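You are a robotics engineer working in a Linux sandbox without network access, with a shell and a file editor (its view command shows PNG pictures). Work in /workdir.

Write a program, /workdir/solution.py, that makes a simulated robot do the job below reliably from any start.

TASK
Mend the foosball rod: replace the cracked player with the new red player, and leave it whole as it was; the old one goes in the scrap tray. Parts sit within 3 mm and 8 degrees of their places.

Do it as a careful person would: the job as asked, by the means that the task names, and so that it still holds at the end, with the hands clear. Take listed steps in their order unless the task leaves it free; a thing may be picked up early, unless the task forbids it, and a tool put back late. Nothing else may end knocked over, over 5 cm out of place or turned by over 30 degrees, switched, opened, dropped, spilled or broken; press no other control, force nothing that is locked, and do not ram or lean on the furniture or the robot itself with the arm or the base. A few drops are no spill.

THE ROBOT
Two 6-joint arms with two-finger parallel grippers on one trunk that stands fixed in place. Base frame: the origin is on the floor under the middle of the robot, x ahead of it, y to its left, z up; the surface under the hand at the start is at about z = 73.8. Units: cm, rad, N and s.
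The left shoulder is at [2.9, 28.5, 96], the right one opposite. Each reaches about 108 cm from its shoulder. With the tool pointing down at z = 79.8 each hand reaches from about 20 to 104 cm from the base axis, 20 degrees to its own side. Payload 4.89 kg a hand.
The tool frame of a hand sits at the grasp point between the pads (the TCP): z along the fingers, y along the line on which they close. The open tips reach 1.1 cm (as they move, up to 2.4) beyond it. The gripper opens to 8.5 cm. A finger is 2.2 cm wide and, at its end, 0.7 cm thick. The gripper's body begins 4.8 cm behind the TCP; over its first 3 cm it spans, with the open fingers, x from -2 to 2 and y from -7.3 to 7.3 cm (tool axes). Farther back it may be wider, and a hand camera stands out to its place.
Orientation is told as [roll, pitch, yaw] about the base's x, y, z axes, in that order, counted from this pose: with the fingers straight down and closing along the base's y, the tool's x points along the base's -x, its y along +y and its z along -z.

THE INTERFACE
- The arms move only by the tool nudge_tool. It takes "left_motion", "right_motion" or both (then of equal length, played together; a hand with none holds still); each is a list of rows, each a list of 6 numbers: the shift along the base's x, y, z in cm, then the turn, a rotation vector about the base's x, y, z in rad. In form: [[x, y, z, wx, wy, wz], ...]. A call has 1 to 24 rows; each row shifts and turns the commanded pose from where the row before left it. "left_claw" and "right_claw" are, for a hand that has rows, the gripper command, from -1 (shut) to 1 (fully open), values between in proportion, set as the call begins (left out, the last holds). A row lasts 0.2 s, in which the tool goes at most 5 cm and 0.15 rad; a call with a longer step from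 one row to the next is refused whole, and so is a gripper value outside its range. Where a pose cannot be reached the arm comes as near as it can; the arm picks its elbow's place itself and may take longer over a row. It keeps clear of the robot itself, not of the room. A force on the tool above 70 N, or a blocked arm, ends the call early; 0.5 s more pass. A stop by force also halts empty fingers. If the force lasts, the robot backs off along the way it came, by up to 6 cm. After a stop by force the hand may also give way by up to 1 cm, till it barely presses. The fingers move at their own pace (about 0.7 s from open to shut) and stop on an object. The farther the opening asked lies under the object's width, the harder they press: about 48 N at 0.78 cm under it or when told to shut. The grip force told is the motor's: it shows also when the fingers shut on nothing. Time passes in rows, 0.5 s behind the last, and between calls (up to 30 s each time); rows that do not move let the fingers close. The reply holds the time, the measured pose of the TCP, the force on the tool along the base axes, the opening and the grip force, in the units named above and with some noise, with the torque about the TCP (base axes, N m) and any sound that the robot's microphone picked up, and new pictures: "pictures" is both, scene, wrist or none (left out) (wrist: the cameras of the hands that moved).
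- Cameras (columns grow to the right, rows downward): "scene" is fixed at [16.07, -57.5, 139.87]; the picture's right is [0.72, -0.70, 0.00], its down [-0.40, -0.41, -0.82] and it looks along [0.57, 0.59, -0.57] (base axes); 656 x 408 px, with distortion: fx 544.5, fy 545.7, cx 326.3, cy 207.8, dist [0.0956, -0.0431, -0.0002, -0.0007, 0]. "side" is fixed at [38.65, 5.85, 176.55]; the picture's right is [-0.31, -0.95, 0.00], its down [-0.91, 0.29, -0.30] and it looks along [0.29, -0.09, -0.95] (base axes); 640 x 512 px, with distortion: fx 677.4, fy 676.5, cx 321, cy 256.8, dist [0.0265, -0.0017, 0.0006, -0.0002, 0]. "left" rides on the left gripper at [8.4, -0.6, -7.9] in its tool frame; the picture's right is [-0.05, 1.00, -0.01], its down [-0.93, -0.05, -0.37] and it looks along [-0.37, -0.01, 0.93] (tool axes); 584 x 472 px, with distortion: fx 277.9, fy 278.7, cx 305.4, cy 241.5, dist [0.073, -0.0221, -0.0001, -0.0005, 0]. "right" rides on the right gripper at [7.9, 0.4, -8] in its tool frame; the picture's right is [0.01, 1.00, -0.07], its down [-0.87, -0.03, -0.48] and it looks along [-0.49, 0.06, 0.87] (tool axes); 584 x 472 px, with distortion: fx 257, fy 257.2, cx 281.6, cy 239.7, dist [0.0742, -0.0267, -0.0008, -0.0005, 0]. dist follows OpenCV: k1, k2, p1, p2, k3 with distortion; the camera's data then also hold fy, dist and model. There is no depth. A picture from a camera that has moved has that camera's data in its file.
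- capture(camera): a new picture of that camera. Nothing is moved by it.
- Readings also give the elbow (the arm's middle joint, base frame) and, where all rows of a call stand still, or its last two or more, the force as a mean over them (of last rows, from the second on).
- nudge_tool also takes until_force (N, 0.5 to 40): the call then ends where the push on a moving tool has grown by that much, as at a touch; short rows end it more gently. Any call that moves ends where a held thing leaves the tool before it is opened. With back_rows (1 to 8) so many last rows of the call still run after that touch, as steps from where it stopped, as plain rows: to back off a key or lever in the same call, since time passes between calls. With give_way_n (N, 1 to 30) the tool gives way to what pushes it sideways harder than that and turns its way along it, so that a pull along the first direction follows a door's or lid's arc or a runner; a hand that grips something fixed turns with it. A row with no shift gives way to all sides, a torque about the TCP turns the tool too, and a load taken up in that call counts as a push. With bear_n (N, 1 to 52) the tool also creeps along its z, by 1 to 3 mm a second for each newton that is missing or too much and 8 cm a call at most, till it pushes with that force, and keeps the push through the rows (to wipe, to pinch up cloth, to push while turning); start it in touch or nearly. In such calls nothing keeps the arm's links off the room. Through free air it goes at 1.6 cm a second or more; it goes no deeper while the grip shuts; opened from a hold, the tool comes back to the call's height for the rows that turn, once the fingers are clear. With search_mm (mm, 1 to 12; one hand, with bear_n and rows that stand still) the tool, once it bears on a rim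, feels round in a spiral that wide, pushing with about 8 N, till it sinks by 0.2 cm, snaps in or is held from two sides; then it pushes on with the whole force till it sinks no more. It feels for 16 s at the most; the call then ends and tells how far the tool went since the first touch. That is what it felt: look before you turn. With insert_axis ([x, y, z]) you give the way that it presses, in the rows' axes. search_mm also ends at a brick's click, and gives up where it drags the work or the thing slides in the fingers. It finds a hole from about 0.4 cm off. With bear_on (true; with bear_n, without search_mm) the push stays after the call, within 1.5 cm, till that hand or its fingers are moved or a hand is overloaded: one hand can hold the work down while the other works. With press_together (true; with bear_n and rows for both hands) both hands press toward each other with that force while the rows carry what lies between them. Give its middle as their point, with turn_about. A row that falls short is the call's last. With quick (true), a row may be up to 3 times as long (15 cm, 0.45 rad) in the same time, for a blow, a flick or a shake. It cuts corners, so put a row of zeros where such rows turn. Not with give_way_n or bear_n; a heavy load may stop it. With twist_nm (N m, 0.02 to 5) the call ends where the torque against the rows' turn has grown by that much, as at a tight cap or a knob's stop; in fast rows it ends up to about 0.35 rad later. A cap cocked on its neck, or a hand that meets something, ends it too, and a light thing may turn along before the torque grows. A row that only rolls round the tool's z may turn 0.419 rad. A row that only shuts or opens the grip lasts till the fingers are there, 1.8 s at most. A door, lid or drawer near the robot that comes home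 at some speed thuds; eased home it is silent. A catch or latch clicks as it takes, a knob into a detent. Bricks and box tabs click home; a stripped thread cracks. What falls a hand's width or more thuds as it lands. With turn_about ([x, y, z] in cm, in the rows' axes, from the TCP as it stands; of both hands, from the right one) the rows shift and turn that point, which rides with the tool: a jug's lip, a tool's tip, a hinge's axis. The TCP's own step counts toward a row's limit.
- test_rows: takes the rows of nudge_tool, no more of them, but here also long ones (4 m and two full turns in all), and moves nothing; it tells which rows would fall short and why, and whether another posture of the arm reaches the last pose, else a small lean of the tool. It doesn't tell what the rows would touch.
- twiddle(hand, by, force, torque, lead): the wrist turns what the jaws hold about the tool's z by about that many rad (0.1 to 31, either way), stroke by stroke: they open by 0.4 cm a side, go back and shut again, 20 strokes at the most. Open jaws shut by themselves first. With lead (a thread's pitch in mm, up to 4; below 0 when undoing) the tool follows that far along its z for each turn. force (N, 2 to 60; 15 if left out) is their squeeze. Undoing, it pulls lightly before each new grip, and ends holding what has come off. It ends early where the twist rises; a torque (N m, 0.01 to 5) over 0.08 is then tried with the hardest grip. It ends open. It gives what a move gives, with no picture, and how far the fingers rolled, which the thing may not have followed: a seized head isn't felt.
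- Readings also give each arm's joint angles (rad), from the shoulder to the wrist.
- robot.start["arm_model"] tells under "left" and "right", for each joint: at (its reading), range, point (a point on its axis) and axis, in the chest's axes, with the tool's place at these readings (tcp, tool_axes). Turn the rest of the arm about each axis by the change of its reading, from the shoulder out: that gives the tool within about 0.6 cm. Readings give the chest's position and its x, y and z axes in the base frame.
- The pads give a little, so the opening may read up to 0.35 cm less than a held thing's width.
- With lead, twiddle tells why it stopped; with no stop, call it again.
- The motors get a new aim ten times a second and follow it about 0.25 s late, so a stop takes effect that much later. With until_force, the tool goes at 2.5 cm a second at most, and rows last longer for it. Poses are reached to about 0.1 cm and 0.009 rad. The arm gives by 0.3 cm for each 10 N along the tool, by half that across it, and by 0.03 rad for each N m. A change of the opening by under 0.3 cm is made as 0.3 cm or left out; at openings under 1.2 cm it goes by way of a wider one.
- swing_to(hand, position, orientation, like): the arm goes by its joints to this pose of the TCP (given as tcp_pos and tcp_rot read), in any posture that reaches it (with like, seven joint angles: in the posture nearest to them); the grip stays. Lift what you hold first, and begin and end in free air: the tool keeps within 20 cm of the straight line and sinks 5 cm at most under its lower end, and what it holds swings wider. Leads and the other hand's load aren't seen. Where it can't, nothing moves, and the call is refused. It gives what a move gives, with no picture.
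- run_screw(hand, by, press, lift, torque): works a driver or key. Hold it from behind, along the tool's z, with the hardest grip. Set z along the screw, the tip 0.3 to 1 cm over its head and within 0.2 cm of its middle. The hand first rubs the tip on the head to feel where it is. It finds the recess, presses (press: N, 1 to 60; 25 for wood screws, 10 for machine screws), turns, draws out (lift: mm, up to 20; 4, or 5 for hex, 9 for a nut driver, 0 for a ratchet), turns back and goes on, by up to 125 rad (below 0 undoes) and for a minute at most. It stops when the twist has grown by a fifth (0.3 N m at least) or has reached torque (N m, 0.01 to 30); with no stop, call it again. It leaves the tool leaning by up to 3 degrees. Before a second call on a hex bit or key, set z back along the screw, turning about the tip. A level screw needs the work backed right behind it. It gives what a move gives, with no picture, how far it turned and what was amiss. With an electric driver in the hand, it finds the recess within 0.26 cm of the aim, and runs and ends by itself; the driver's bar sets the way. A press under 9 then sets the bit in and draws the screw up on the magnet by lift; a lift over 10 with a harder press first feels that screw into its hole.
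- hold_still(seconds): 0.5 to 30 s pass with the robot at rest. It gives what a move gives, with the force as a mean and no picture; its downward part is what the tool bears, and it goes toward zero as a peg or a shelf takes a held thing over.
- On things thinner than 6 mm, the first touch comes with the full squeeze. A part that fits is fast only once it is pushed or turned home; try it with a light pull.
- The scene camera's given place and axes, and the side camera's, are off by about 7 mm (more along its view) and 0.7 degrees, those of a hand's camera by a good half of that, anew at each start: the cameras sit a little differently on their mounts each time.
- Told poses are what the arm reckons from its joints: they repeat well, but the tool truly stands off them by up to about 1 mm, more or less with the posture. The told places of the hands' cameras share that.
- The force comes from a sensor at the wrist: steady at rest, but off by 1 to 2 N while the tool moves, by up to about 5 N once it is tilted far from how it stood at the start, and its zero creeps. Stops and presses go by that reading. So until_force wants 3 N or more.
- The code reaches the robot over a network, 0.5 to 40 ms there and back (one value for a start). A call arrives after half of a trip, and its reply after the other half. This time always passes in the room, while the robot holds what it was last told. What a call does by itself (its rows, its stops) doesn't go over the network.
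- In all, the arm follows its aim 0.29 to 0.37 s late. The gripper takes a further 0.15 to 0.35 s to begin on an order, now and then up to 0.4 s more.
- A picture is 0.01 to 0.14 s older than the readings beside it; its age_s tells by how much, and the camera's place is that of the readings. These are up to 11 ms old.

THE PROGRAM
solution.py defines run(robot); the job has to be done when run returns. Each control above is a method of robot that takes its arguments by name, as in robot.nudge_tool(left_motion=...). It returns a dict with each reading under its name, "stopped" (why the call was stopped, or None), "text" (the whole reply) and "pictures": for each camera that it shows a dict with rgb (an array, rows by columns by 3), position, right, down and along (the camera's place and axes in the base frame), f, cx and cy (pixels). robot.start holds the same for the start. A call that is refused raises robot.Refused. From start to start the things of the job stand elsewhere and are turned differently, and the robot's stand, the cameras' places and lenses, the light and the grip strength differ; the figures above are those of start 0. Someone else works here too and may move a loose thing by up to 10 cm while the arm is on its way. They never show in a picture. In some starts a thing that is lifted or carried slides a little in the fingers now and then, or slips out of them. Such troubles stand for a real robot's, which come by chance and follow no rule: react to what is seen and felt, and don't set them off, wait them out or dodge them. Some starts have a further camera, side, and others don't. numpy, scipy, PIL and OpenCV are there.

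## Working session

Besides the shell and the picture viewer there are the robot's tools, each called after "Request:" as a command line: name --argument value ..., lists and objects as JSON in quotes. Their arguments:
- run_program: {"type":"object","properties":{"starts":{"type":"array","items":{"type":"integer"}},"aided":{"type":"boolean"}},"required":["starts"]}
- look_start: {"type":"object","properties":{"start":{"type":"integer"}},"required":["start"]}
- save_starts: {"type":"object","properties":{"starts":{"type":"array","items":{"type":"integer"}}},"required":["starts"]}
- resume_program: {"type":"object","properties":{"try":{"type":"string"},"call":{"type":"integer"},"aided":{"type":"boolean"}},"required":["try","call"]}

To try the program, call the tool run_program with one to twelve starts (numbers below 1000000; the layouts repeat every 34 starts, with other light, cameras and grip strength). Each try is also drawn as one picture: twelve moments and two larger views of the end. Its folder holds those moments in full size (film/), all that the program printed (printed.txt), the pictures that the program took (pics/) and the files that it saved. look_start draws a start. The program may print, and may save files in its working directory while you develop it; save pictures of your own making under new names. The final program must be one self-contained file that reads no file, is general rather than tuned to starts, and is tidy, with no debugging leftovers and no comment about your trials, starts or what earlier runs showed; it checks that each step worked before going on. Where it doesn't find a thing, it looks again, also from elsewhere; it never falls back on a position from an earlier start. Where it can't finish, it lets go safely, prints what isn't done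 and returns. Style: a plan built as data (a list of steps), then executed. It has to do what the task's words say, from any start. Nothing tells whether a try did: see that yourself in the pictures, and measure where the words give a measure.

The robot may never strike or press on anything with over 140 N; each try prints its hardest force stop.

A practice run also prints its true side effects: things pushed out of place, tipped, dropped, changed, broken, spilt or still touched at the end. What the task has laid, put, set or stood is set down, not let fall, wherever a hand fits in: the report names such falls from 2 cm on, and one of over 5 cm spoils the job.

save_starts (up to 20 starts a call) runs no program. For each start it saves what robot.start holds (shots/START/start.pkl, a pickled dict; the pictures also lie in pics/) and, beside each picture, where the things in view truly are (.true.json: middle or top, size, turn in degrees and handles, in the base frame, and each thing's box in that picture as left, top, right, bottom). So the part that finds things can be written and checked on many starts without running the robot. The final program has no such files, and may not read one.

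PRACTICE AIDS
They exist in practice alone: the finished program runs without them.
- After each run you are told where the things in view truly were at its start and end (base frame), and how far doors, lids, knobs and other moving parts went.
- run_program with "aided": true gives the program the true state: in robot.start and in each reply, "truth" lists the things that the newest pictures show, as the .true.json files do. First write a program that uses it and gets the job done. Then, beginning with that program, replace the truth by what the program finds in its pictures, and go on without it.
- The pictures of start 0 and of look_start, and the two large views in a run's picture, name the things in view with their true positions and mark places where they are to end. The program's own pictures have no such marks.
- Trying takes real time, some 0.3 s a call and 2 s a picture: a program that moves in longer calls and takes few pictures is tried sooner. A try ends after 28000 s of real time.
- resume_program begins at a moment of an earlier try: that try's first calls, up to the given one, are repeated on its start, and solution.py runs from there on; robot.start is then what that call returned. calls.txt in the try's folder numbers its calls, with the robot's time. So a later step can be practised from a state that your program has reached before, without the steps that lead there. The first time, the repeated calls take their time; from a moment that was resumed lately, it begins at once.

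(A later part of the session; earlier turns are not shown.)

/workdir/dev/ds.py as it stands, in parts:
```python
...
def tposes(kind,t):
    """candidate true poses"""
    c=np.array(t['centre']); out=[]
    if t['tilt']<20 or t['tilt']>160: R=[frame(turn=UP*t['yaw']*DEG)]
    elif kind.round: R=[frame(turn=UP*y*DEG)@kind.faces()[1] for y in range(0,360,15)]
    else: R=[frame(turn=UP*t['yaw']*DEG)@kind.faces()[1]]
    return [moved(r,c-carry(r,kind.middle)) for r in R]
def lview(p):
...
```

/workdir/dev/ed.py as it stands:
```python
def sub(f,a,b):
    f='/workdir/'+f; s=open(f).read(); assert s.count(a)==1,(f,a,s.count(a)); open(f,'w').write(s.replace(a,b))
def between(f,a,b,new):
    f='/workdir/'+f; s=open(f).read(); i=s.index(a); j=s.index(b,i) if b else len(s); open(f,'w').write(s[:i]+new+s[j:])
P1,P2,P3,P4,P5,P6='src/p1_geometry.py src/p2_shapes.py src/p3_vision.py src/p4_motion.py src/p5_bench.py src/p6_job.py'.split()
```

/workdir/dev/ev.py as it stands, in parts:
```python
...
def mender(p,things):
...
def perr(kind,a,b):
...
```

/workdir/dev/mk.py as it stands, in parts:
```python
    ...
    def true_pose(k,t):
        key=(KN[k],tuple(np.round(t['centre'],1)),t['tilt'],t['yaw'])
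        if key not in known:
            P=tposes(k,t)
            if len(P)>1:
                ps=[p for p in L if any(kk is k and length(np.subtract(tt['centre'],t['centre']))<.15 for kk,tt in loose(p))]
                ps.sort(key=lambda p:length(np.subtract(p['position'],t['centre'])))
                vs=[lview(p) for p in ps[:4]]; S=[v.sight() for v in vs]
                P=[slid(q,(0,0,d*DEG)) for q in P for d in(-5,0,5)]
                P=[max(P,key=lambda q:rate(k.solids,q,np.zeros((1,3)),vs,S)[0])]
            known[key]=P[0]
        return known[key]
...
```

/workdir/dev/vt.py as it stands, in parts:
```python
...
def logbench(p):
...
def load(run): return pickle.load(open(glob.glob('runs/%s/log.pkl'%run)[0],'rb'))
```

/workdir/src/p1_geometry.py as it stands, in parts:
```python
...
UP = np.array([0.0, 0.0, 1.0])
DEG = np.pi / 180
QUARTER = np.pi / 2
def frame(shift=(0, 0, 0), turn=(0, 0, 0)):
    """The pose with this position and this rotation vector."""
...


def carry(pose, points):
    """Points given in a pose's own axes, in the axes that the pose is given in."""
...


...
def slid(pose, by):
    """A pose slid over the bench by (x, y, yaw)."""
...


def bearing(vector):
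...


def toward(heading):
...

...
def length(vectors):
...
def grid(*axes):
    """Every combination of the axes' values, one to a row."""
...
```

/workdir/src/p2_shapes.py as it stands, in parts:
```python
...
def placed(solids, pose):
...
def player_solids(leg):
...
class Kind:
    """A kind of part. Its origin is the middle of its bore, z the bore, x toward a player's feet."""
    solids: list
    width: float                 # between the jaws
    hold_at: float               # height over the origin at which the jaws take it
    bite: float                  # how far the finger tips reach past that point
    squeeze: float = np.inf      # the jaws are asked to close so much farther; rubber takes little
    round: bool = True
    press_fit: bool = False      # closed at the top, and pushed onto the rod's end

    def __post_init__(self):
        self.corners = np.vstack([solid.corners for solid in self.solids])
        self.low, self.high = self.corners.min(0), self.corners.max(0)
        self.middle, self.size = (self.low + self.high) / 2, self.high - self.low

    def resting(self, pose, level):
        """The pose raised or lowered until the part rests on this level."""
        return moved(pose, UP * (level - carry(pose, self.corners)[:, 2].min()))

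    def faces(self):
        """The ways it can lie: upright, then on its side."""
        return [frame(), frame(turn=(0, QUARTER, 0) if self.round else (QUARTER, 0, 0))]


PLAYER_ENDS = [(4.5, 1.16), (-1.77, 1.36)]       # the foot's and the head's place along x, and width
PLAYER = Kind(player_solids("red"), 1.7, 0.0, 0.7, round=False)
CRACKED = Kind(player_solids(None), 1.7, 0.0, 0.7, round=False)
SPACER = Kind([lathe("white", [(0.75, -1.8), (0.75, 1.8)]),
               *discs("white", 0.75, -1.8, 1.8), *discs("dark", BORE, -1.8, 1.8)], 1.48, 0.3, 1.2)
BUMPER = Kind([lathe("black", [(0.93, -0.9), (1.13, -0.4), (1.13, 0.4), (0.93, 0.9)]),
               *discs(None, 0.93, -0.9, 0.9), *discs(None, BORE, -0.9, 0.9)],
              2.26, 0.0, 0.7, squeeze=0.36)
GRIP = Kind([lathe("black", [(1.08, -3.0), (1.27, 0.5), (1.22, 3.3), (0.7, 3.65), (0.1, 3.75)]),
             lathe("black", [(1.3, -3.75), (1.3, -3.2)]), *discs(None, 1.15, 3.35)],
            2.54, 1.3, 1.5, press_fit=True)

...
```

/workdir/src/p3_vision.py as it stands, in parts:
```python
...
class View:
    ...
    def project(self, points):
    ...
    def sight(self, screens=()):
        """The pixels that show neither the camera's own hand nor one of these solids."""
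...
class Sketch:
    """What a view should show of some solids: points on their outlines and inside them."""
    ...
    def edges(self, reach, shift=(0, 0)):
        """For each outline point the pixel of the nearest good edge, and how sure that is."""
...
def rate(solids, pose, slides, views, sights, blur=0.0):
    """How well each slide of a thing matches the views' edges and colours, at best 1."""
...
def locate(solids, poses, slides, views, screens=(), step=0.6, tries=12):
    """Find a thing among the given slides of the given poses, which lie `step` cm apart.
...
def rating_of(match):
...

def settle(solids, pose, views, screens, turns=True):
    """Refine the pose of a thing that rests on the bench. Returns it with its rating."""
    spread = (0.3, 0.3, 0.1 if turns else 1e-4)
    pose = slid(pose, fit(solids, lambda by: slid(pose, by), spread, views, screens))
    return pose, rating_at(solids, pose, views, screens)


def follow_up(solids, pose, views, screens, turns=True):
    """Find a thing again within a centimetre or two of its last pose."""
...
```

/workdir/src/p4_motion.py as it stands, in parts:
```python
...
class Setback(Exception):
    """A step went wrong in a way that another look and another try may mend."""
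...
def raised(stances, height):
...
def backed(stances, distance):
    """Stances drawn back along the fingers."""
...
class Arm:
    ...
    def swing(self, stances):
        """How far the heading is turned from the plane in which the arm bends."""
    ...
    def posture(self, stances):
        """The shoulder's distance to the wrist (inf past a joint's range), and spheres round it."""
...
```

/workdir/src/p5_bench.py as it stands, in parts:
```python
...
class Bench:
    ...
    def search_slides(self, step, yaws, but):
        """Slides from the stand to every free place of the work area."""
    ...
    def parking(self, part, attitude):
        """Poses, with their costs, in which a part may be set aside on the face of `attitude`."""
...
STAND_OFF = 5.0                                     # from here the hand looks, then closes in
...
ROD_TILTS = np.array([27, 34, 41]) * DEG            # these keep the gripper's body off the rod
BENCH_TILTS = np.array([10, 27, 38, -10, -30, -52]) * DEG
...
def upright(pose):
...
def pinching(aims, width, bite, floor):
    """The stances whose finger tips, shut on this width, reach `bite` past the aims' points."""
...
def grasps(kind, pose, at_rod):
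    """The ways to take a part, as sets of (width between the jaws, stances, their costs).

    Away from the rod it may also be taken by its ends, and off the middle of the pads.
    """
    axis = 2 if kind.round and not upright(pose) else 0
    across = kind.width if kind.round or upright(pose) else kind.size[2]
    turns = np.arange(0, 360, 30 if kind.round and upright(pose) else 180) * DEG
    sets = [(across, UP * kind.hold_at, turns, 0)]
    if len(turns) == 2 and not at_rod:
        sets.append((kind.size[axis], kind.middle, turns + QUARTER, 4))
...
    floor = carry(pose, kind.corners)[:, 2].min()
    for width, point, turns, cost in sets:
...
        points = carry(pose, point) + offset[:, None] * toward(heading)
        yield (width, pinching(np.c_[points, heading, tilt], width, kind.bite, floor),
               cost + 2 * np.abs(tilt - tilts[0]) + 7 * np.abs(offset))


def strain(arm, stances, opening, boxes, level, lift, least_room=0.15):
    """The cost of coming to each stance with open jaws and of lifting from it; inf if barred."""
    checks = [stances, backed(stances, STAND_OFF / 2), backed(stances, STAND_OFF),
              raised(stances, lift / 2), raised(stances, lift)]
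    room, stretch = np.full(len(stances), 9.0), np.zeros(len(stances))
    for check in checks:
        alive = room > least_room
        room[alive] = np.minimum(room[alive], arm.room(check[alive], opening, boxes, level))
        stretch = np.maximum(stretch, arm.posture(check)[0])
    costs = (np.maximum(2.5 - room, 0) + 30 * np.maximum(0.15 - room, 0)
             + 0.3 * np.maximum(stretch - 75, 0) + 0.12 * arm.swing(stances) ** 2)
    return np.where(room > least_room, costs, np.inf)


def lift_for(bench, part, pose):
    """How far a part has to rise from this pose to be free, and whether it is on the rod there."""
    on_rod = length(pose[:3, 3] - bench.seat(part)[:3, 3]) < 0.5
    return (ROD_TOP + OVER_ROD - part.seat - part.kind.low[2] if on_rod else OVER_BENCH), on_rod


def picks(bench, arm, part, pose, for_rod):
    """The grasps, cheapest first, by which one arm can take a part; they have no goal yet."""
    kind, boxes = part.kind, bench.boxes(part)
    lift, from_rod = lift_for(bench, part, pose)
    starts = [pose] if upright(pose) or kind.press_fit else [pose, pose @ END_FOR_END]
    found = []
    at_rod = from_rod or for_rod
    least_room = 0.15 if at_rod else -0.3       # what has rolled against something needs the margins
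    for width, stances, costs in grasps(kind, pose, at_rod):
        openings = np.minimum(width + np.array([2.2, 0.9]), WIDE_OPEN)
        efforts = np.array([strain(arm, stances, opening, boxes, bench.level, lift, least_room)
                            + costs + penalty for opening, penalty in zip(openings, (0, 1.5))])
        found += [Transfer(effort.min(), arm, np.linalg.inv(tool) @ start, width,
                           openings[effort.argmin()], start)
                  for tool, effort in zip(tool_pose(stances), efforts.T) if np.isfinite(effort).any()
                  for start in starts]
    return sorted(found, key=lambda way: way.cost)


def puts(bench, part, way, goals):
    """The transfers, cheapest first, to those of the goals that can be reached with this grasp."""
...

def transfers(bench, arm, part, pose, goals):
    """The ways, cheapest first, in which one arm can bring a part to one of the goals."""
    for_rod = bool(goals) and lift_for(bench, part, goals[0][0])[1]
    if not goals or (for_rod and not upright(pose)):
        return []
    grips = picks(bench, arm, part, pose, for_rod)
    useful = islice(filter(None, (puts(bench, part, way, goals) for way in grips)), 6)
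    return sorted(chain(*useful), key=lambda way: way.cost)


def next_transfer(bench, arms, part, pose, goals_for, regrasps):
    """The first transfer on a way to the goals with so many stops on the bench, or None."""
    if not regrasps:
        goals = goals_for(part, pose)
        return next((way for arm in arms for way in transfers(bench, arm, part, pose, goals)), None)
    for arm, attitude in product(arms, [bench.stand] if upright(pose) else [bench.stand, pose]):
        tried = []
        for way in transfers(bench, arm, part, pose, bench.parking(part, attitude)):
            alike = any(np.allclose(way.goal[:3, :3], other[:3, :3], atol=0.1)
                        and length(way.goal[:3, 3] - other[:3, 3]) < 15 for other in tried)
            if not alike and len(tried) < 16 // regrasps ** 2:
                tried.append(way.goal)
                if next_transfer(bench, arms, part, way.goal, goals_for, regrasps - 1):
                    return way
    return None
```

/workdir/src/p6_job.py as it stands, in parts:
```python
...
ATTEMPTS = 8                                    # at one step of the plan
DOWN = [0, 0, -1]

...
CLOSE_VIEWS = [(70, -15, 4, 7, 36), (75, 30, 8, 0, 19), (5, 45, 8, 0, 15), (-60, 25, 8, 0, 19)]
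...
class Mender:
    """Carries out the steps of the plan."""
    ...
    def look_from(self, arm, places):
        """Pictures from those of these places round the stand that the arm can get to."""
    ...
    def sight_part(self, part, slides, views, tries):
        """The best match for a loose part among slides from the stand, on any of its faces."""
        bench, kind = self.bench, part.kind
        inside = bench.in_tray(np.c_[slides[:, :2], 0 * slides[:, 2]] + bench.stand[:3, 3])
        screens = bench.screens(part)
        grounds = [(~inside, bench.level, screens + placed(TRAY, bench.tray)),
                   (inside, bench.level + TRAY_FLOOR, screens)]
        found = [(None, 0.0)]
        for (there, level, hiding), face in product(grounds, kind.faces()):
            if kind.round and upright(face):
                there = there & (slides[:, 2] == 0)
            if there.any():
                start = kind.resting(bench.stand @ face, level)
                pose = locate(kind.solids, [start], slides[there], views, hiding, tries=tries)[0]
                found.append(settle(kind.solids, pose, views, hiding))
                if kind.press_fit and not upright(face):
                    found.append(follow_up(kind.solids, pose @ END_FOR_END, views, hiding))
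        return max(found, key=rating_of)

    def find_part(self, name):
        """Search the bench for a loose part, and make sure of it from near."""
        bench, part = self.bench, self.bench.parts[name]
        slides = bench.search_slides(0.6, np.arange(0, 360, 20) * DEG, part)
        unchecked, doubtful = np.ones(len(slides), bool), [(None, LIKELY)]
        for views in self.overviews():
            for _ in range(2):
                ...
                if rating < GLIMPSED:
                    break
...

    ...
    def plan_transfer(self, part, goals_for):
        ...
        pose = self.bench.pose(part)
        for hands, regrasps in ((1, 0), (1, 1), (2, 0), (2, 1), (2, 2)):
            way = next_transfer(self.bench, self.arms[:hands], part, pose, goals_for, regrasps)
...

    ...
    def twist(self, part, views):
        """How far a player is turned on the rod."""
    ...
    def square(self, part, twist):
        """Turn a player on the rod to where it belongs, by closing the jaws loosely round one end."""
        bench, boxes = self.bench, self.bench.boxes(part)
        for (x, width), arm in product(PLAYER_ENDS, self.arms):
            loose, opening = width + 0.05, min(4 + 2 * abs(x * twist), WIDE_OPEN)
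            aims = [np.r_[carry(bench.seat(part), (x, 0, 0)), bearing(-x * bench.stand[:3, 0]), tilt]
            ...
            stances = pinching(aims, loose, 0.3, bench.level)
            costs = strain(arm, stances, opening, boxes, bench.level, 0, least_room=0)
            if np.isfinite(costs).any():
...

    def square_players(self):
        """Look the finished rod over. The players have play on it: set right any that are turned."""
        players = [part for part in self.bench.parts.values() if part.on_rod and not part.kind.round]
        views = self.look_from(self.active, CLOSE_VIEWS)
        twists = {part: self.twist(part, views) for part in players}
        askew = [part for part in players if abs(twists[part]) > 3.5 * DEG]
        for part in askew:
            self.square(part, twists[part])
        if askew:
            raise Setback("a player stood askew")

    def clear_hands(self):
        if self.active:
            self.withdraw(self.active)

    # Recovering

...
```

View /workdir/v/a.png

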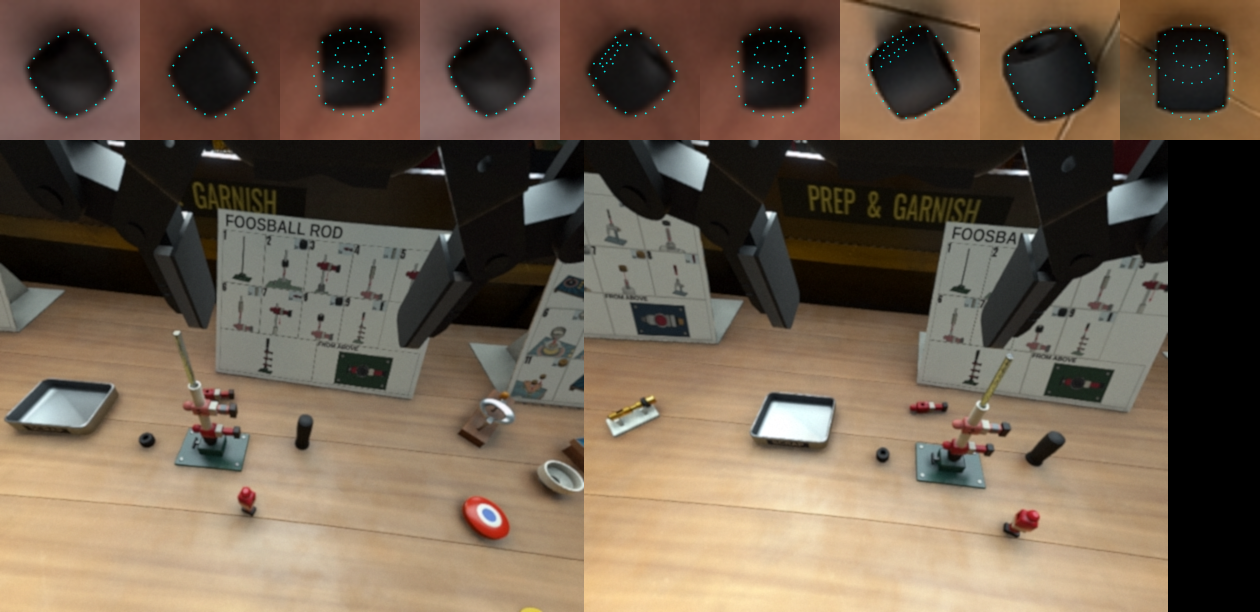

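```bash
cd /workdir && cat > /tmp/e.py <<'E'
exec(open('dev/ed.py').read())
sub(P2,"    width: float                 # between the jaws\n","    widths: tuple                # between the jaws, along x, y and z\n")
between(P2,'        """The ways it can lie','PLAYER_ENDS','''        """The ways it can rest: with its z, its x or its y plumb."""
        return [frame(), frame(turn=(0, QUARTER, 0)), frame(turn=(QUARTER, 0, 0))][:2 if self.round else 3]


''')
sub(P2,'player_solids("red"), 1.7','player_solids("red"), (7.45, 1.7, 2.0)'); sub(P2,'player_solids(None), 1.7','player_solids(None), (7.45, 1.7, 2.0)')
sub(P2,"1.8)], 1.48,","1.8)],\n              (1.48, 1.48, 3.6),"); sub(P2,"  2.26, 0.0","  (2.26, 2.26, 1.8), 0.0"); sub(P2,"  2.54, 1.3","  (2.54, 2.54, 7.5), 1.3")
between(P5,"    axis = 2 if kind.round and not upright","def strain",'''    tilts, offsets = (ROD_TILTS, [0]) if at_rod else (BENCH_TILTS, [0, -0.5, 0.5, -1, 1])
    turns = np.array([-120, -90, -60, 60, 90, 120] if kind.round and upright(pose) else [-90, 90]) * DEG
    floor = carry(pose, kind.corners)[:, 2].min()
    for axis, width in enumerate(kind.widths):
        by_ends = axis == (2 if kind.round else 0)
        if abs(pose[2, axis]) < 0.3 and not (by_ends and at_rod):
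            heading, tilt, offset = grid(bearing(pose[:3, axis]) + turns, tilts, offsets).T
            middle = carry(pose, kind.middle if by_ends else UP * kind.hold_at)
            aims = np.c_[middle + offset[:, None] * toward(heading), heading, tilt]
            yield (width, pinching(aims, width, kind.bite, floor),
                   4 * by_ends + 2 * np.abs(tilt - tilts[0]) + 7 * np.abs(offset))


''')
between(P5,'def strain(','def lift_for','''def strain(arm, stances, opening, boxes, level, lift, slack=0.0):
    """The cost of coming to each stance with open jaws and of lifting from it; inf if barred.

    With `slack`, the hand may use up so much of the boxes' margins at the very end of its way.
    """
    checks = [(stances, slack), (raised(stances, lift / 2), slack), (raised(stances, lift), slack),
              (backed(stances, STAND_OFF / 2), slack), (backed(stances, STAND_OFF), 0)]
    room, stretch = np.full(len(stances), 9.0), np.zeros(len(stances))
    for check, allowed in checks:
        alive = room > 0.15
        room[alive] = np.minimum(room[alive], arm.room(check[alive], opening, boxes, level) + allowed)
        stretch = np.maximum(stretch, arm.posture(check)[0])
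    costs = (np.maximum(2.5 - room, 0) + 8 * np.maximum(0.6 - room, 0)
             + 0.3 * np.maximum(stretch - 75, 0) + 0.12 * arm.swing(stances) ** 2)
    return np.where(room > 0.15, costs, np.inf)


''')
sub(P5,"def picks(bench, arm, part, pose, for_rod):","def picks(bench, arm, part, pose, for_rod, slack):")
between(P5,"    at_rod = from_rod or for_rod\n","        openings =","    for width, stances, costs in grasps(kind, pose, from_rod or for_rod):\n")
sub(P5,"lift, least_room)","lift, slack)")
sub(P5,"def transfers(bench, arm, part, pose, goals):","def transfers(bench, arm, part, pose, goals, slack):"); sub(P5,"pose, for_rod)\n","pose, for_rod, slack)\n")
sub(P5,"goals_for, regrasps):","goals_for, regrasps, slack=0.0):"); sub(P5,"part, pose, goals)), None)","part, pose, goals, slack)), None)"); sub(P5,"bench.parking(part, attitude)):","bench.parking(part, attitude), slack):")
between(P6,"        for hands, regrasps in","            if way:",'''        for slack, (hands, regrasps) in product((0, 0.5), ((1, 0), (1, 1), (2, 0), (2, 1), (2, 2))):
            way = next_transfer(self.bench, self.arms[:hands], part, pose, goals_for, regrasps, slack)
''')
sub(P6,"least_room=0)","slack=0.15)")
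sub(P3,"def settle(",'''def exactness(solids, pose, views, screens):
    """How closely the outline runs along the edges near it, 0 to 1."""
    hits, total = 0.0, 1e-9
    for view in views:
        sketch = Sketch(view, placed(solids, pose), view.sight(screens))
        if sketch.share:
            pixels, sure = sketch.edges(3.5)
            hits += sure @ np.exp(-length(pixels - view.project(sketch.points)) ** 2 / 1.5)
            total += sure.sum()
    return hits / total


def settle(''')
between(P6,"        found = [(None, 0.0)]\n","    def find_part",'''        found = []
        for (there, level, hiding), face in product(grounds, kind.faces()):
            if kind.round and upright(face):
                there = there & (slides[:, 2] == 0)
            if there.any():
                start = kind.resting(bench.stand @ face, level)
                pose = locate(kind.solids, [start], slides[there], views, hiding, tries=tries)[0]
                found.append(settle(kind.solids, pose, views, hiding))
                if kind.round and not upright(face):
                    found += [follow_up(kind.solids, slid(pose, (0, 0, turn)), views, hiding)
                              for turn in (QUARTER, np.pi)]
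        return max(found, default=(None, 0.0),
                   key=lambda match: rating_of(match) * exactness(kind.solids, match[0], views, screens))

''')
between(P6,'        """Look the finished rod over.','    def clear_hands','''        """Look the finished rod over. The players have play on it: set right any that are turned.

        One that turns takes those over it along, so they are all done from there upward.
        """
        views = self.look_from(self.active, CLOSE_VIEWS)
        askew = 0.0
        for part in sorted(self.bench.parts.values(), key=lambda part: part.seat):
            if part.on_rod and not part.kind.round:
                askew = max(askew, abs(self.twist(part, views)))
                if askew > SQUARE_WITHIN:
                    self.square(part, askew)
        if askew > SQUARE_WITHIN:
            raise Setback("a player stood askew")

''')
sub(P6,"DOWN = [","SQUARE_WITHIN = 4 * DEG\nDOWN = ["); sub(P6,"min(4 + 2 * abs(x * twist)","min(4 + 3 * abs(x * twist)")
sub('dev/ds.py',"    else: R=[frame(turn=UP*t['yaw']*DEG)@kind.faces()[1]]","    else: R=[frame(turn=UP*t['yaw']*DEG)@kind.faces()[2]]")
sub('dev/mk.py',"rate(k.solids,q,np.zeros((1,3)),vs,S)[0])]","rate(k.solids,q,np.zeros((1,3)),vs,S)[0]*exactness(k.solids,q,vs,()))]")
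E
python3 /tmp/e.py; cat > dev/t4.py <<'E'
from ev import *
for r,lo,hi in(('012_start49',64,74),('012_start49',82,90),('012_start49',98,108),('012_start60',60,71)):
    L=[p for p in load(r) if lo<p['n']<hi]; q=logbench(L[-1]).parts['bumper']; m=mender(L[-1],[]); b=m.bench
    sl=b.search_slides(0.6,np.arange(0,360,20)*DEG,None); ap=length(sl[:,:2]+b.stand[:2,3]-q.pose[:2,3]); V=[lview(p) for p in L[-3:-1]]
    pose,r1=m.sight_part(b.parts['bumper'],sl[ap<7],V,3); print(r,np.round(perr(BUMPER,pose,q.pose),1),'%.2f ex %.2f (wrong %.2f)'%(r1,exactness(BUMPER.solids,pose,V,()),exactness(BUMPER.solids,q.pose,V,())))
L=load('012_start86'); print([p['n'] for p in L if p['truth']][-3:],[(p['n'],p['who'][:7]) for p in L if 106<p['n']<135])
for ns in((110,112),(114,116)):
    P=[p for p in L if p['n'] in ns]; m=Mender.__new__(Mender); b=m.bench=logbench(P[0]); V=[lview(p) for p in P]; part=b.parts['top player']
    pose,r=m.sight_part(part,b.search_slides(0.6,np.arange(0,360,20)*DEG,part),V,8); print(pose[:3].round(1).tolist(),r)
E
export OMP_NUM_THREADS=1 OPENBLAS_NUM_THREADS=1; python3 dev/t4.py; python3 dev/mk.py >/dev/null;  python3 dev/ev.py near all
```

```text
012_start49 [0. 0.] 0.98 ex 0.80 (wrong 0.80)
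012_start49 [ 0.  83.6] 0.95 ex 0.73 (wrong 0.71)
012_start49 [0.  0.4] 0.97 ex 0.80 (wrong 0.79)
012_start60 [ 0.1 86.4] 0.92 ex 0.79 (wrong 0.55)
[68, 70, 80] [(110, 'look_fr'), (112, 'look_fr'), (114, 'look_at'), (116, 'look_at'), (118, 'look_fr'), (120, 'look_fr'), (122, 'look_at'), (124, 'look_at'), (126, 'look_at'), (128, 'look_fr'), (130, 'look_fr'), (132, 'look_fr'), (134, 'look_fr')]
[[0.5, 0.9, 0.0, 112.0], [-0.9, 0.5, 0.0, 4.5], [0.0, 0.0, 1.0, 74.6]] 0.2585200286567328
[[-0.1, -0.0, 1.0, 115.5], [1.0, -0.0, 0.1, -2.1], [0.0, 1.0, 0.0, 74.4]] 0.3165619104414508
bumper  side  23 true [0.85 0.86 0.86 0.87] med 0.91 off 1 wrong 3 false med 0.21 [0.35 0.37 0.37 0.47]
bumper  up    48 true [0.82 0.85 0.85 0.86] med 0.96 off 0 wrong 6 false med 0.23 [0.43 0.44 0.47 0.53]
cracked side   9 true [0.64 0.7  0.71 0.72] med 0.72 off 0 wrong 0 false med 0.19 [0.23 0.29 0.29 0.43]
cracked up    20 true [0.   0.07 0.13 0.34] med 0.69 off 3 wrong 7 false med 0.19 [0.32 0.33 0.34 0.36]
grip    side  45 true [0.   0.42 0.5  0.51] med 0.79 off 0 wrong 1 false med 0.23 [0.37 0.41 0.49 0.49]
grip    up    46 true [0.42 0.5  0.59 0.61] med 0.82 off 0 wrong 1 false med 0.30 [0.36 0.38 0.39 0.41]
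player  side  15 true [0.66 0.84 0.86 0.86] med 0.88 off 0 wrong 0 false med 0.24 [0.31 0.33 0.46 0.54]
player  up    69 true [0.35 0.57 0.58 0.64] med 0.86 off 0 wrong 3 false med 0.21 [0.34 0.36 0.39 0.39]
spacer  side  24 true [0.68 0.7  0.74 0.79] med 0.83 off 0 wrong 0 false med 0.30 [0.72 0.72 0.76 0.83]
spacer  up    42 true [0.36 0.59 0.63 0.66] med 0.78 off 0 wrong 2 false med 0.39 [0.81 0.81 0.81 0.85]
```

```bash
cd /workdir && wc -l src/*.py && cat src/p1_geometry.py src/p2*.py
```

```text
   74 src/p1_geometry.py
  118 src/p2_shapes.py
  337 src/p3_vision.py
  267 src/p4_motion.py
  284 src/p5_bench.py
  516 src/p6_job.py
 1596 total
"""Mend the foosball rod.

The grip, bumper, top player and spacer come off the upright rod and are parked on the bench,
the cracked player goes into the scrap tray, and the new player and the parked parts go back on.

Things are found by matching models of their shapes to the pictures. A pose is a 4x4 matrix in
the base frame. A hand always keeps its jaws' line level, so it is told by a "stance" of five
numbers: x, y, z, heading and tilt. Units: cm, rad, N.
"""
from contextlib import suppress
from dataclasses import dataclass, replace
from functools import cache
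from itertools import chain, islice, pairwise, product

import cv2
import numpy as np
from scipy.sparse.csgraph import dijkstra
from scipy.spatial.transform import Rotation

# ------------------------------------------------------------------------------------ geometry

UP = np.array([0.0, 0.0, 1.0])
DEG = np.pi / 180
QUARTER = np.pi / 2


def frame(shift=(0, 0, 0), turn=(0, 0, 0)):
    """The pose with this position and this rotation vector."""
    pose = np.eye(4)
    pose[:3, :3] = cv2.Rodrigues(np.array(turn, float))[0]
    pose[:3, 3] = shift
    return pose


def carry(pose, points):
    """Points given in a pose's own axes, in the axes that the pose is given in."""
    return np.asarray(points, float) @ pose[:3, :3].T + pose[:3, 3]


def moved(pose, shift=(0, 0, 0), turn=(0, 0, 0)):
    """A pose turned about its own origin and shifted, both in the base's axes."""
    return frame(pose[:3, 3] + shift, turn) @ frame(-pose[:3, 3]) @ pose


def slid(pose, by):
    """A pose slid over the bench by (x, y, yaw)."""
    return moved(pose, (by[0], by[1], 0), UP * by[2])


def bearing(vector):
    return np.arctan2(vector[1], vector[0])


def toward(heading):
    return np.stack([np.cos(heading), np.sin(heading), 0.0 * heading], -1)


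def wrap(angle):
    return (angle + np.pi) % (2 * np.pi) - np.pi


def length(vectors):
    return np.linalg.norm(vectors, axis=-1)


def unit(vectors):
    return vectors / np.maximum(length(vectors), 1e-9)[..., None]


def grid(*axes):
    """Every combination of the axes' values, one to a row."""
    return np.stack(np.meshgrid(*axes, indexing="ij"), -1).reshape(-1, len(axes)).astype(float)


# -------------------------------------------------------------------------------------- shapes

BORE = 0.45      # radius


@dataclass(eq=False)
class Solid:
    """A convex piece of a thing, and the colour by which it stands out from its surroundings."""
    colour: str | None
    corners: np.ndarray
    facing: np.ndarray | None = None     # only for a mark on a face: the way that the face looks

    def at(self, pose):
        facing = None if self.facing is None else pose[:3, :3] @ self.facing
        return Solid(self.colour, carry(pose, self.corners), facing)


def block(colour, x, half_y, z, rounding=0.12):
    inset = np.array([rounding, -rounding])
    core = grid(x + inset, (-half_y, half_y) + inset, z + inset)
    outward = np.sign(core - core.mean(0))[:, None] * unit(grid((0, 1), (0, 1), (0, 1))[1:])
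    return Solid(colour, (core[:, None] + rounding * outward).reshape(-1, 3))


def lathe(colour, profile, x=0.0, y=0.0):
    """A solid of revolution about an upright axis, from (radius, height) pairs."""
    angles = np.arange(0, 360, 15) * DEG
    return Solid(colour, np.array([(x + r * np.cos(a), y + r * np.sin(a), z)
                                   for r, z in profile for a in angles]))


def ball(colour, x, radius):
    angles = np.arange(-80, 81, 20) * DEG
    return lathe(colour, radius * np.c_[np.cos(angles), np.sin(angles)], x)


def discs(colour, radius, *heights):
    """Round marks on the end faces at these heights."""
    return [replace(lathe(colour, [(radius, z)]), facing=np.sign(z) * UP) for z in heights]


def placed(solids, pose):
    return [solid.at(pose) for solid in solids]


def player_solids(leg):
    return [block("red", (-1.05, 1.3), 0.8, (-1, 1)),
            ball("red", -1.77, 0.68),
            block("white", (1.3, 2.35), 0.73, (-0.85, 0.85)),
            block(leg, (2.35, 4.05), 0.44, (-0.6, 0.6)),
            block("black", (4.05, 5.0), 0.58, (-1, 1)),
            *discs("dark", BORE, -1, 1)]


@dataclass(eq=False)
class Kind:
    """A kind of part. Its origin is the middle of its bore, z the bore, x toward a player's feet."""
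    solids: list
    widths: tuple                # between the jaws, along x, y and z
    hold_at: float               # height over the origin at which the jaws take it
    bite: float                  # how far the finger tips reach past that point
    squeeze: float = np.inf      # the jaws are asked to close so much farther; rubber takes little
    round: bool = True
    press_fit: bool = False      # closed at the top, and pushed onto the rod's end

    def __post_init__(self):
        self.corners = np.vstack([solid.corners for solid in self.solids])
        self.low, self.high = self.corners.min(0), self.corners.max(0)
        self.middle, self.size = (self.low + self.high) / 2, self.high - self.low

    def resting(self, pose, level):
        """The pose raised or lowered until the part rests on this level."""
        return moved(pose, UP * (level - carry(pose, self.corners)[:, 2].min()))

    def faces(self):
        """The ways it can rest: with its z, its x or its y plumb."""
        return [frame(), frame(turn=(0, QUARTER, 0)), frame(turn=(QUARTER, 0, 0))][:2 if self.round else 3]


PLAYER_ENDS = [(4.5, 1.16), (-1.77, 1.36)]       # the foot's and the head's place along x, and width
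PLAYER = Kind(player_solids("red"), (7.45, 1.7, 2.0), 0.0, 0.7, round=False)
CRACKED = Kind(player_solids(None), (7.45, 1.7, 2.0), 0.0, 0.7, round=False)
SPACER = Kind([lathe("white", [(0.75, -1.8), (0.75, 1.8)]),
               *discs("white", 0.75, -1.8, 1.8), *discs("dark", BORE, -1.8, 1.8)],
              (1.48, 1.48, 3.6), 0.3, 1.2)
BUMPER = Kind([lathe("black", [(0.93, -0.9), (1.13, -0.4), (1.13, 0.4), (0.93, 0.9)]),
               *discs(None, 0.93, -0.9, 0.9), *discs(None, BORE, -0.9, 0.9)],
              (2.26, 2.26, 1.8), 0.0, 0.7, squeeze=0.36)
GRIP = Kind([lathe("black", [(1.08, -3.0), (1.27, 0.5), (1.22, 3.3), (0.7, 3.65), (0.1, 3.75)]),
             lathe("black", [(1.3, -3.75), (1.3, -3.2)]), *discs(None, 1.15, 3.35)],
            (2.54, 2.54, 7.5), 1.3, 1.5, press_fit=True)

# The stand's origin is on the bench under the rod; x points as the players' feet, y to the back.
STAND = [block("green", (-5.48, 5.48), 3.48, (0, 0.6)),
         block("green", (-1.9, 1.9), 1.6, (0.6, 3.25))]
STAND += [lathe(None, [(0.32, 0.65), (0.2, 0.8)], x, y) for x in (-4.6, 4.6) for y in (-2.6, 2.6)]
ROD_TOP, ROD_WIDTH = 24.4, 0.8
STACK = {"lower bumper": (BUMPER, 4.3), "bottom player": (PLAYER, 6.18),
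         "lower spacer": (SPACER, 8.97), "cracked player": (CRACKED, 11.75),
         "spacer": (SPACER, 14.55), "top player": (PLAYER, 17.34),
         "bumper": (BUMPER, 19.24), "grip": (GRIP, 25.15)}
WHOLE_ROD = STAND + [solid for kind, seat in STACK.values()
                     for solid in placed(kind.solids, frame(UP * seat))]

TRAY_HALF, TRAY_RIM, TRAY_FLOOR = np.array([6.5, 5.0]), 2.8, 0.35
TRAY = [Solid("grey", np.vstack([lathe(None, [(0.8, 0.1), (1.0, TRAY_RIM)], x, y).corners
                                 for x, y in grid((-1, 1), (-1, 1)) * (TRAY_HALF - 1)]))]
TRAY_WALLS = [Solid(None, side * grid(x, y, (TRAY_FLOOR, TRAY_RIM))) for side in ((1, 1, 1), (-1, -1, 1))
              for x, y in (((5.9, 6.5), (-5, 5)), ((-6.5, 6.5), (4.4, 5)))]

# The leaflet's origin is the middle of its front edge. It leans back, and bears a dark panel.
LEAFLET_LEAN = frame(UP * 0.15, (62 * DEG, 0, 0))
LEAFLET = placed([Solid(None, grid((-21, 21), np.linspace(0, 29.7, 7), (0,))),
                  Solid("dark", grid((4.8, 15.5), (1.35, 8.1), (0,)), UP)], LEAFLET_LEAN)
LEAFLET_PRINT = placed([Solid(None, grid((x, x + 10.5), (y, y + 9), (0,)))
                        for x, y in grid(np.arange(-21, 21, 10.5), (2.7, 11.7, 20.7))], LEAFLET_LEAN)
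```

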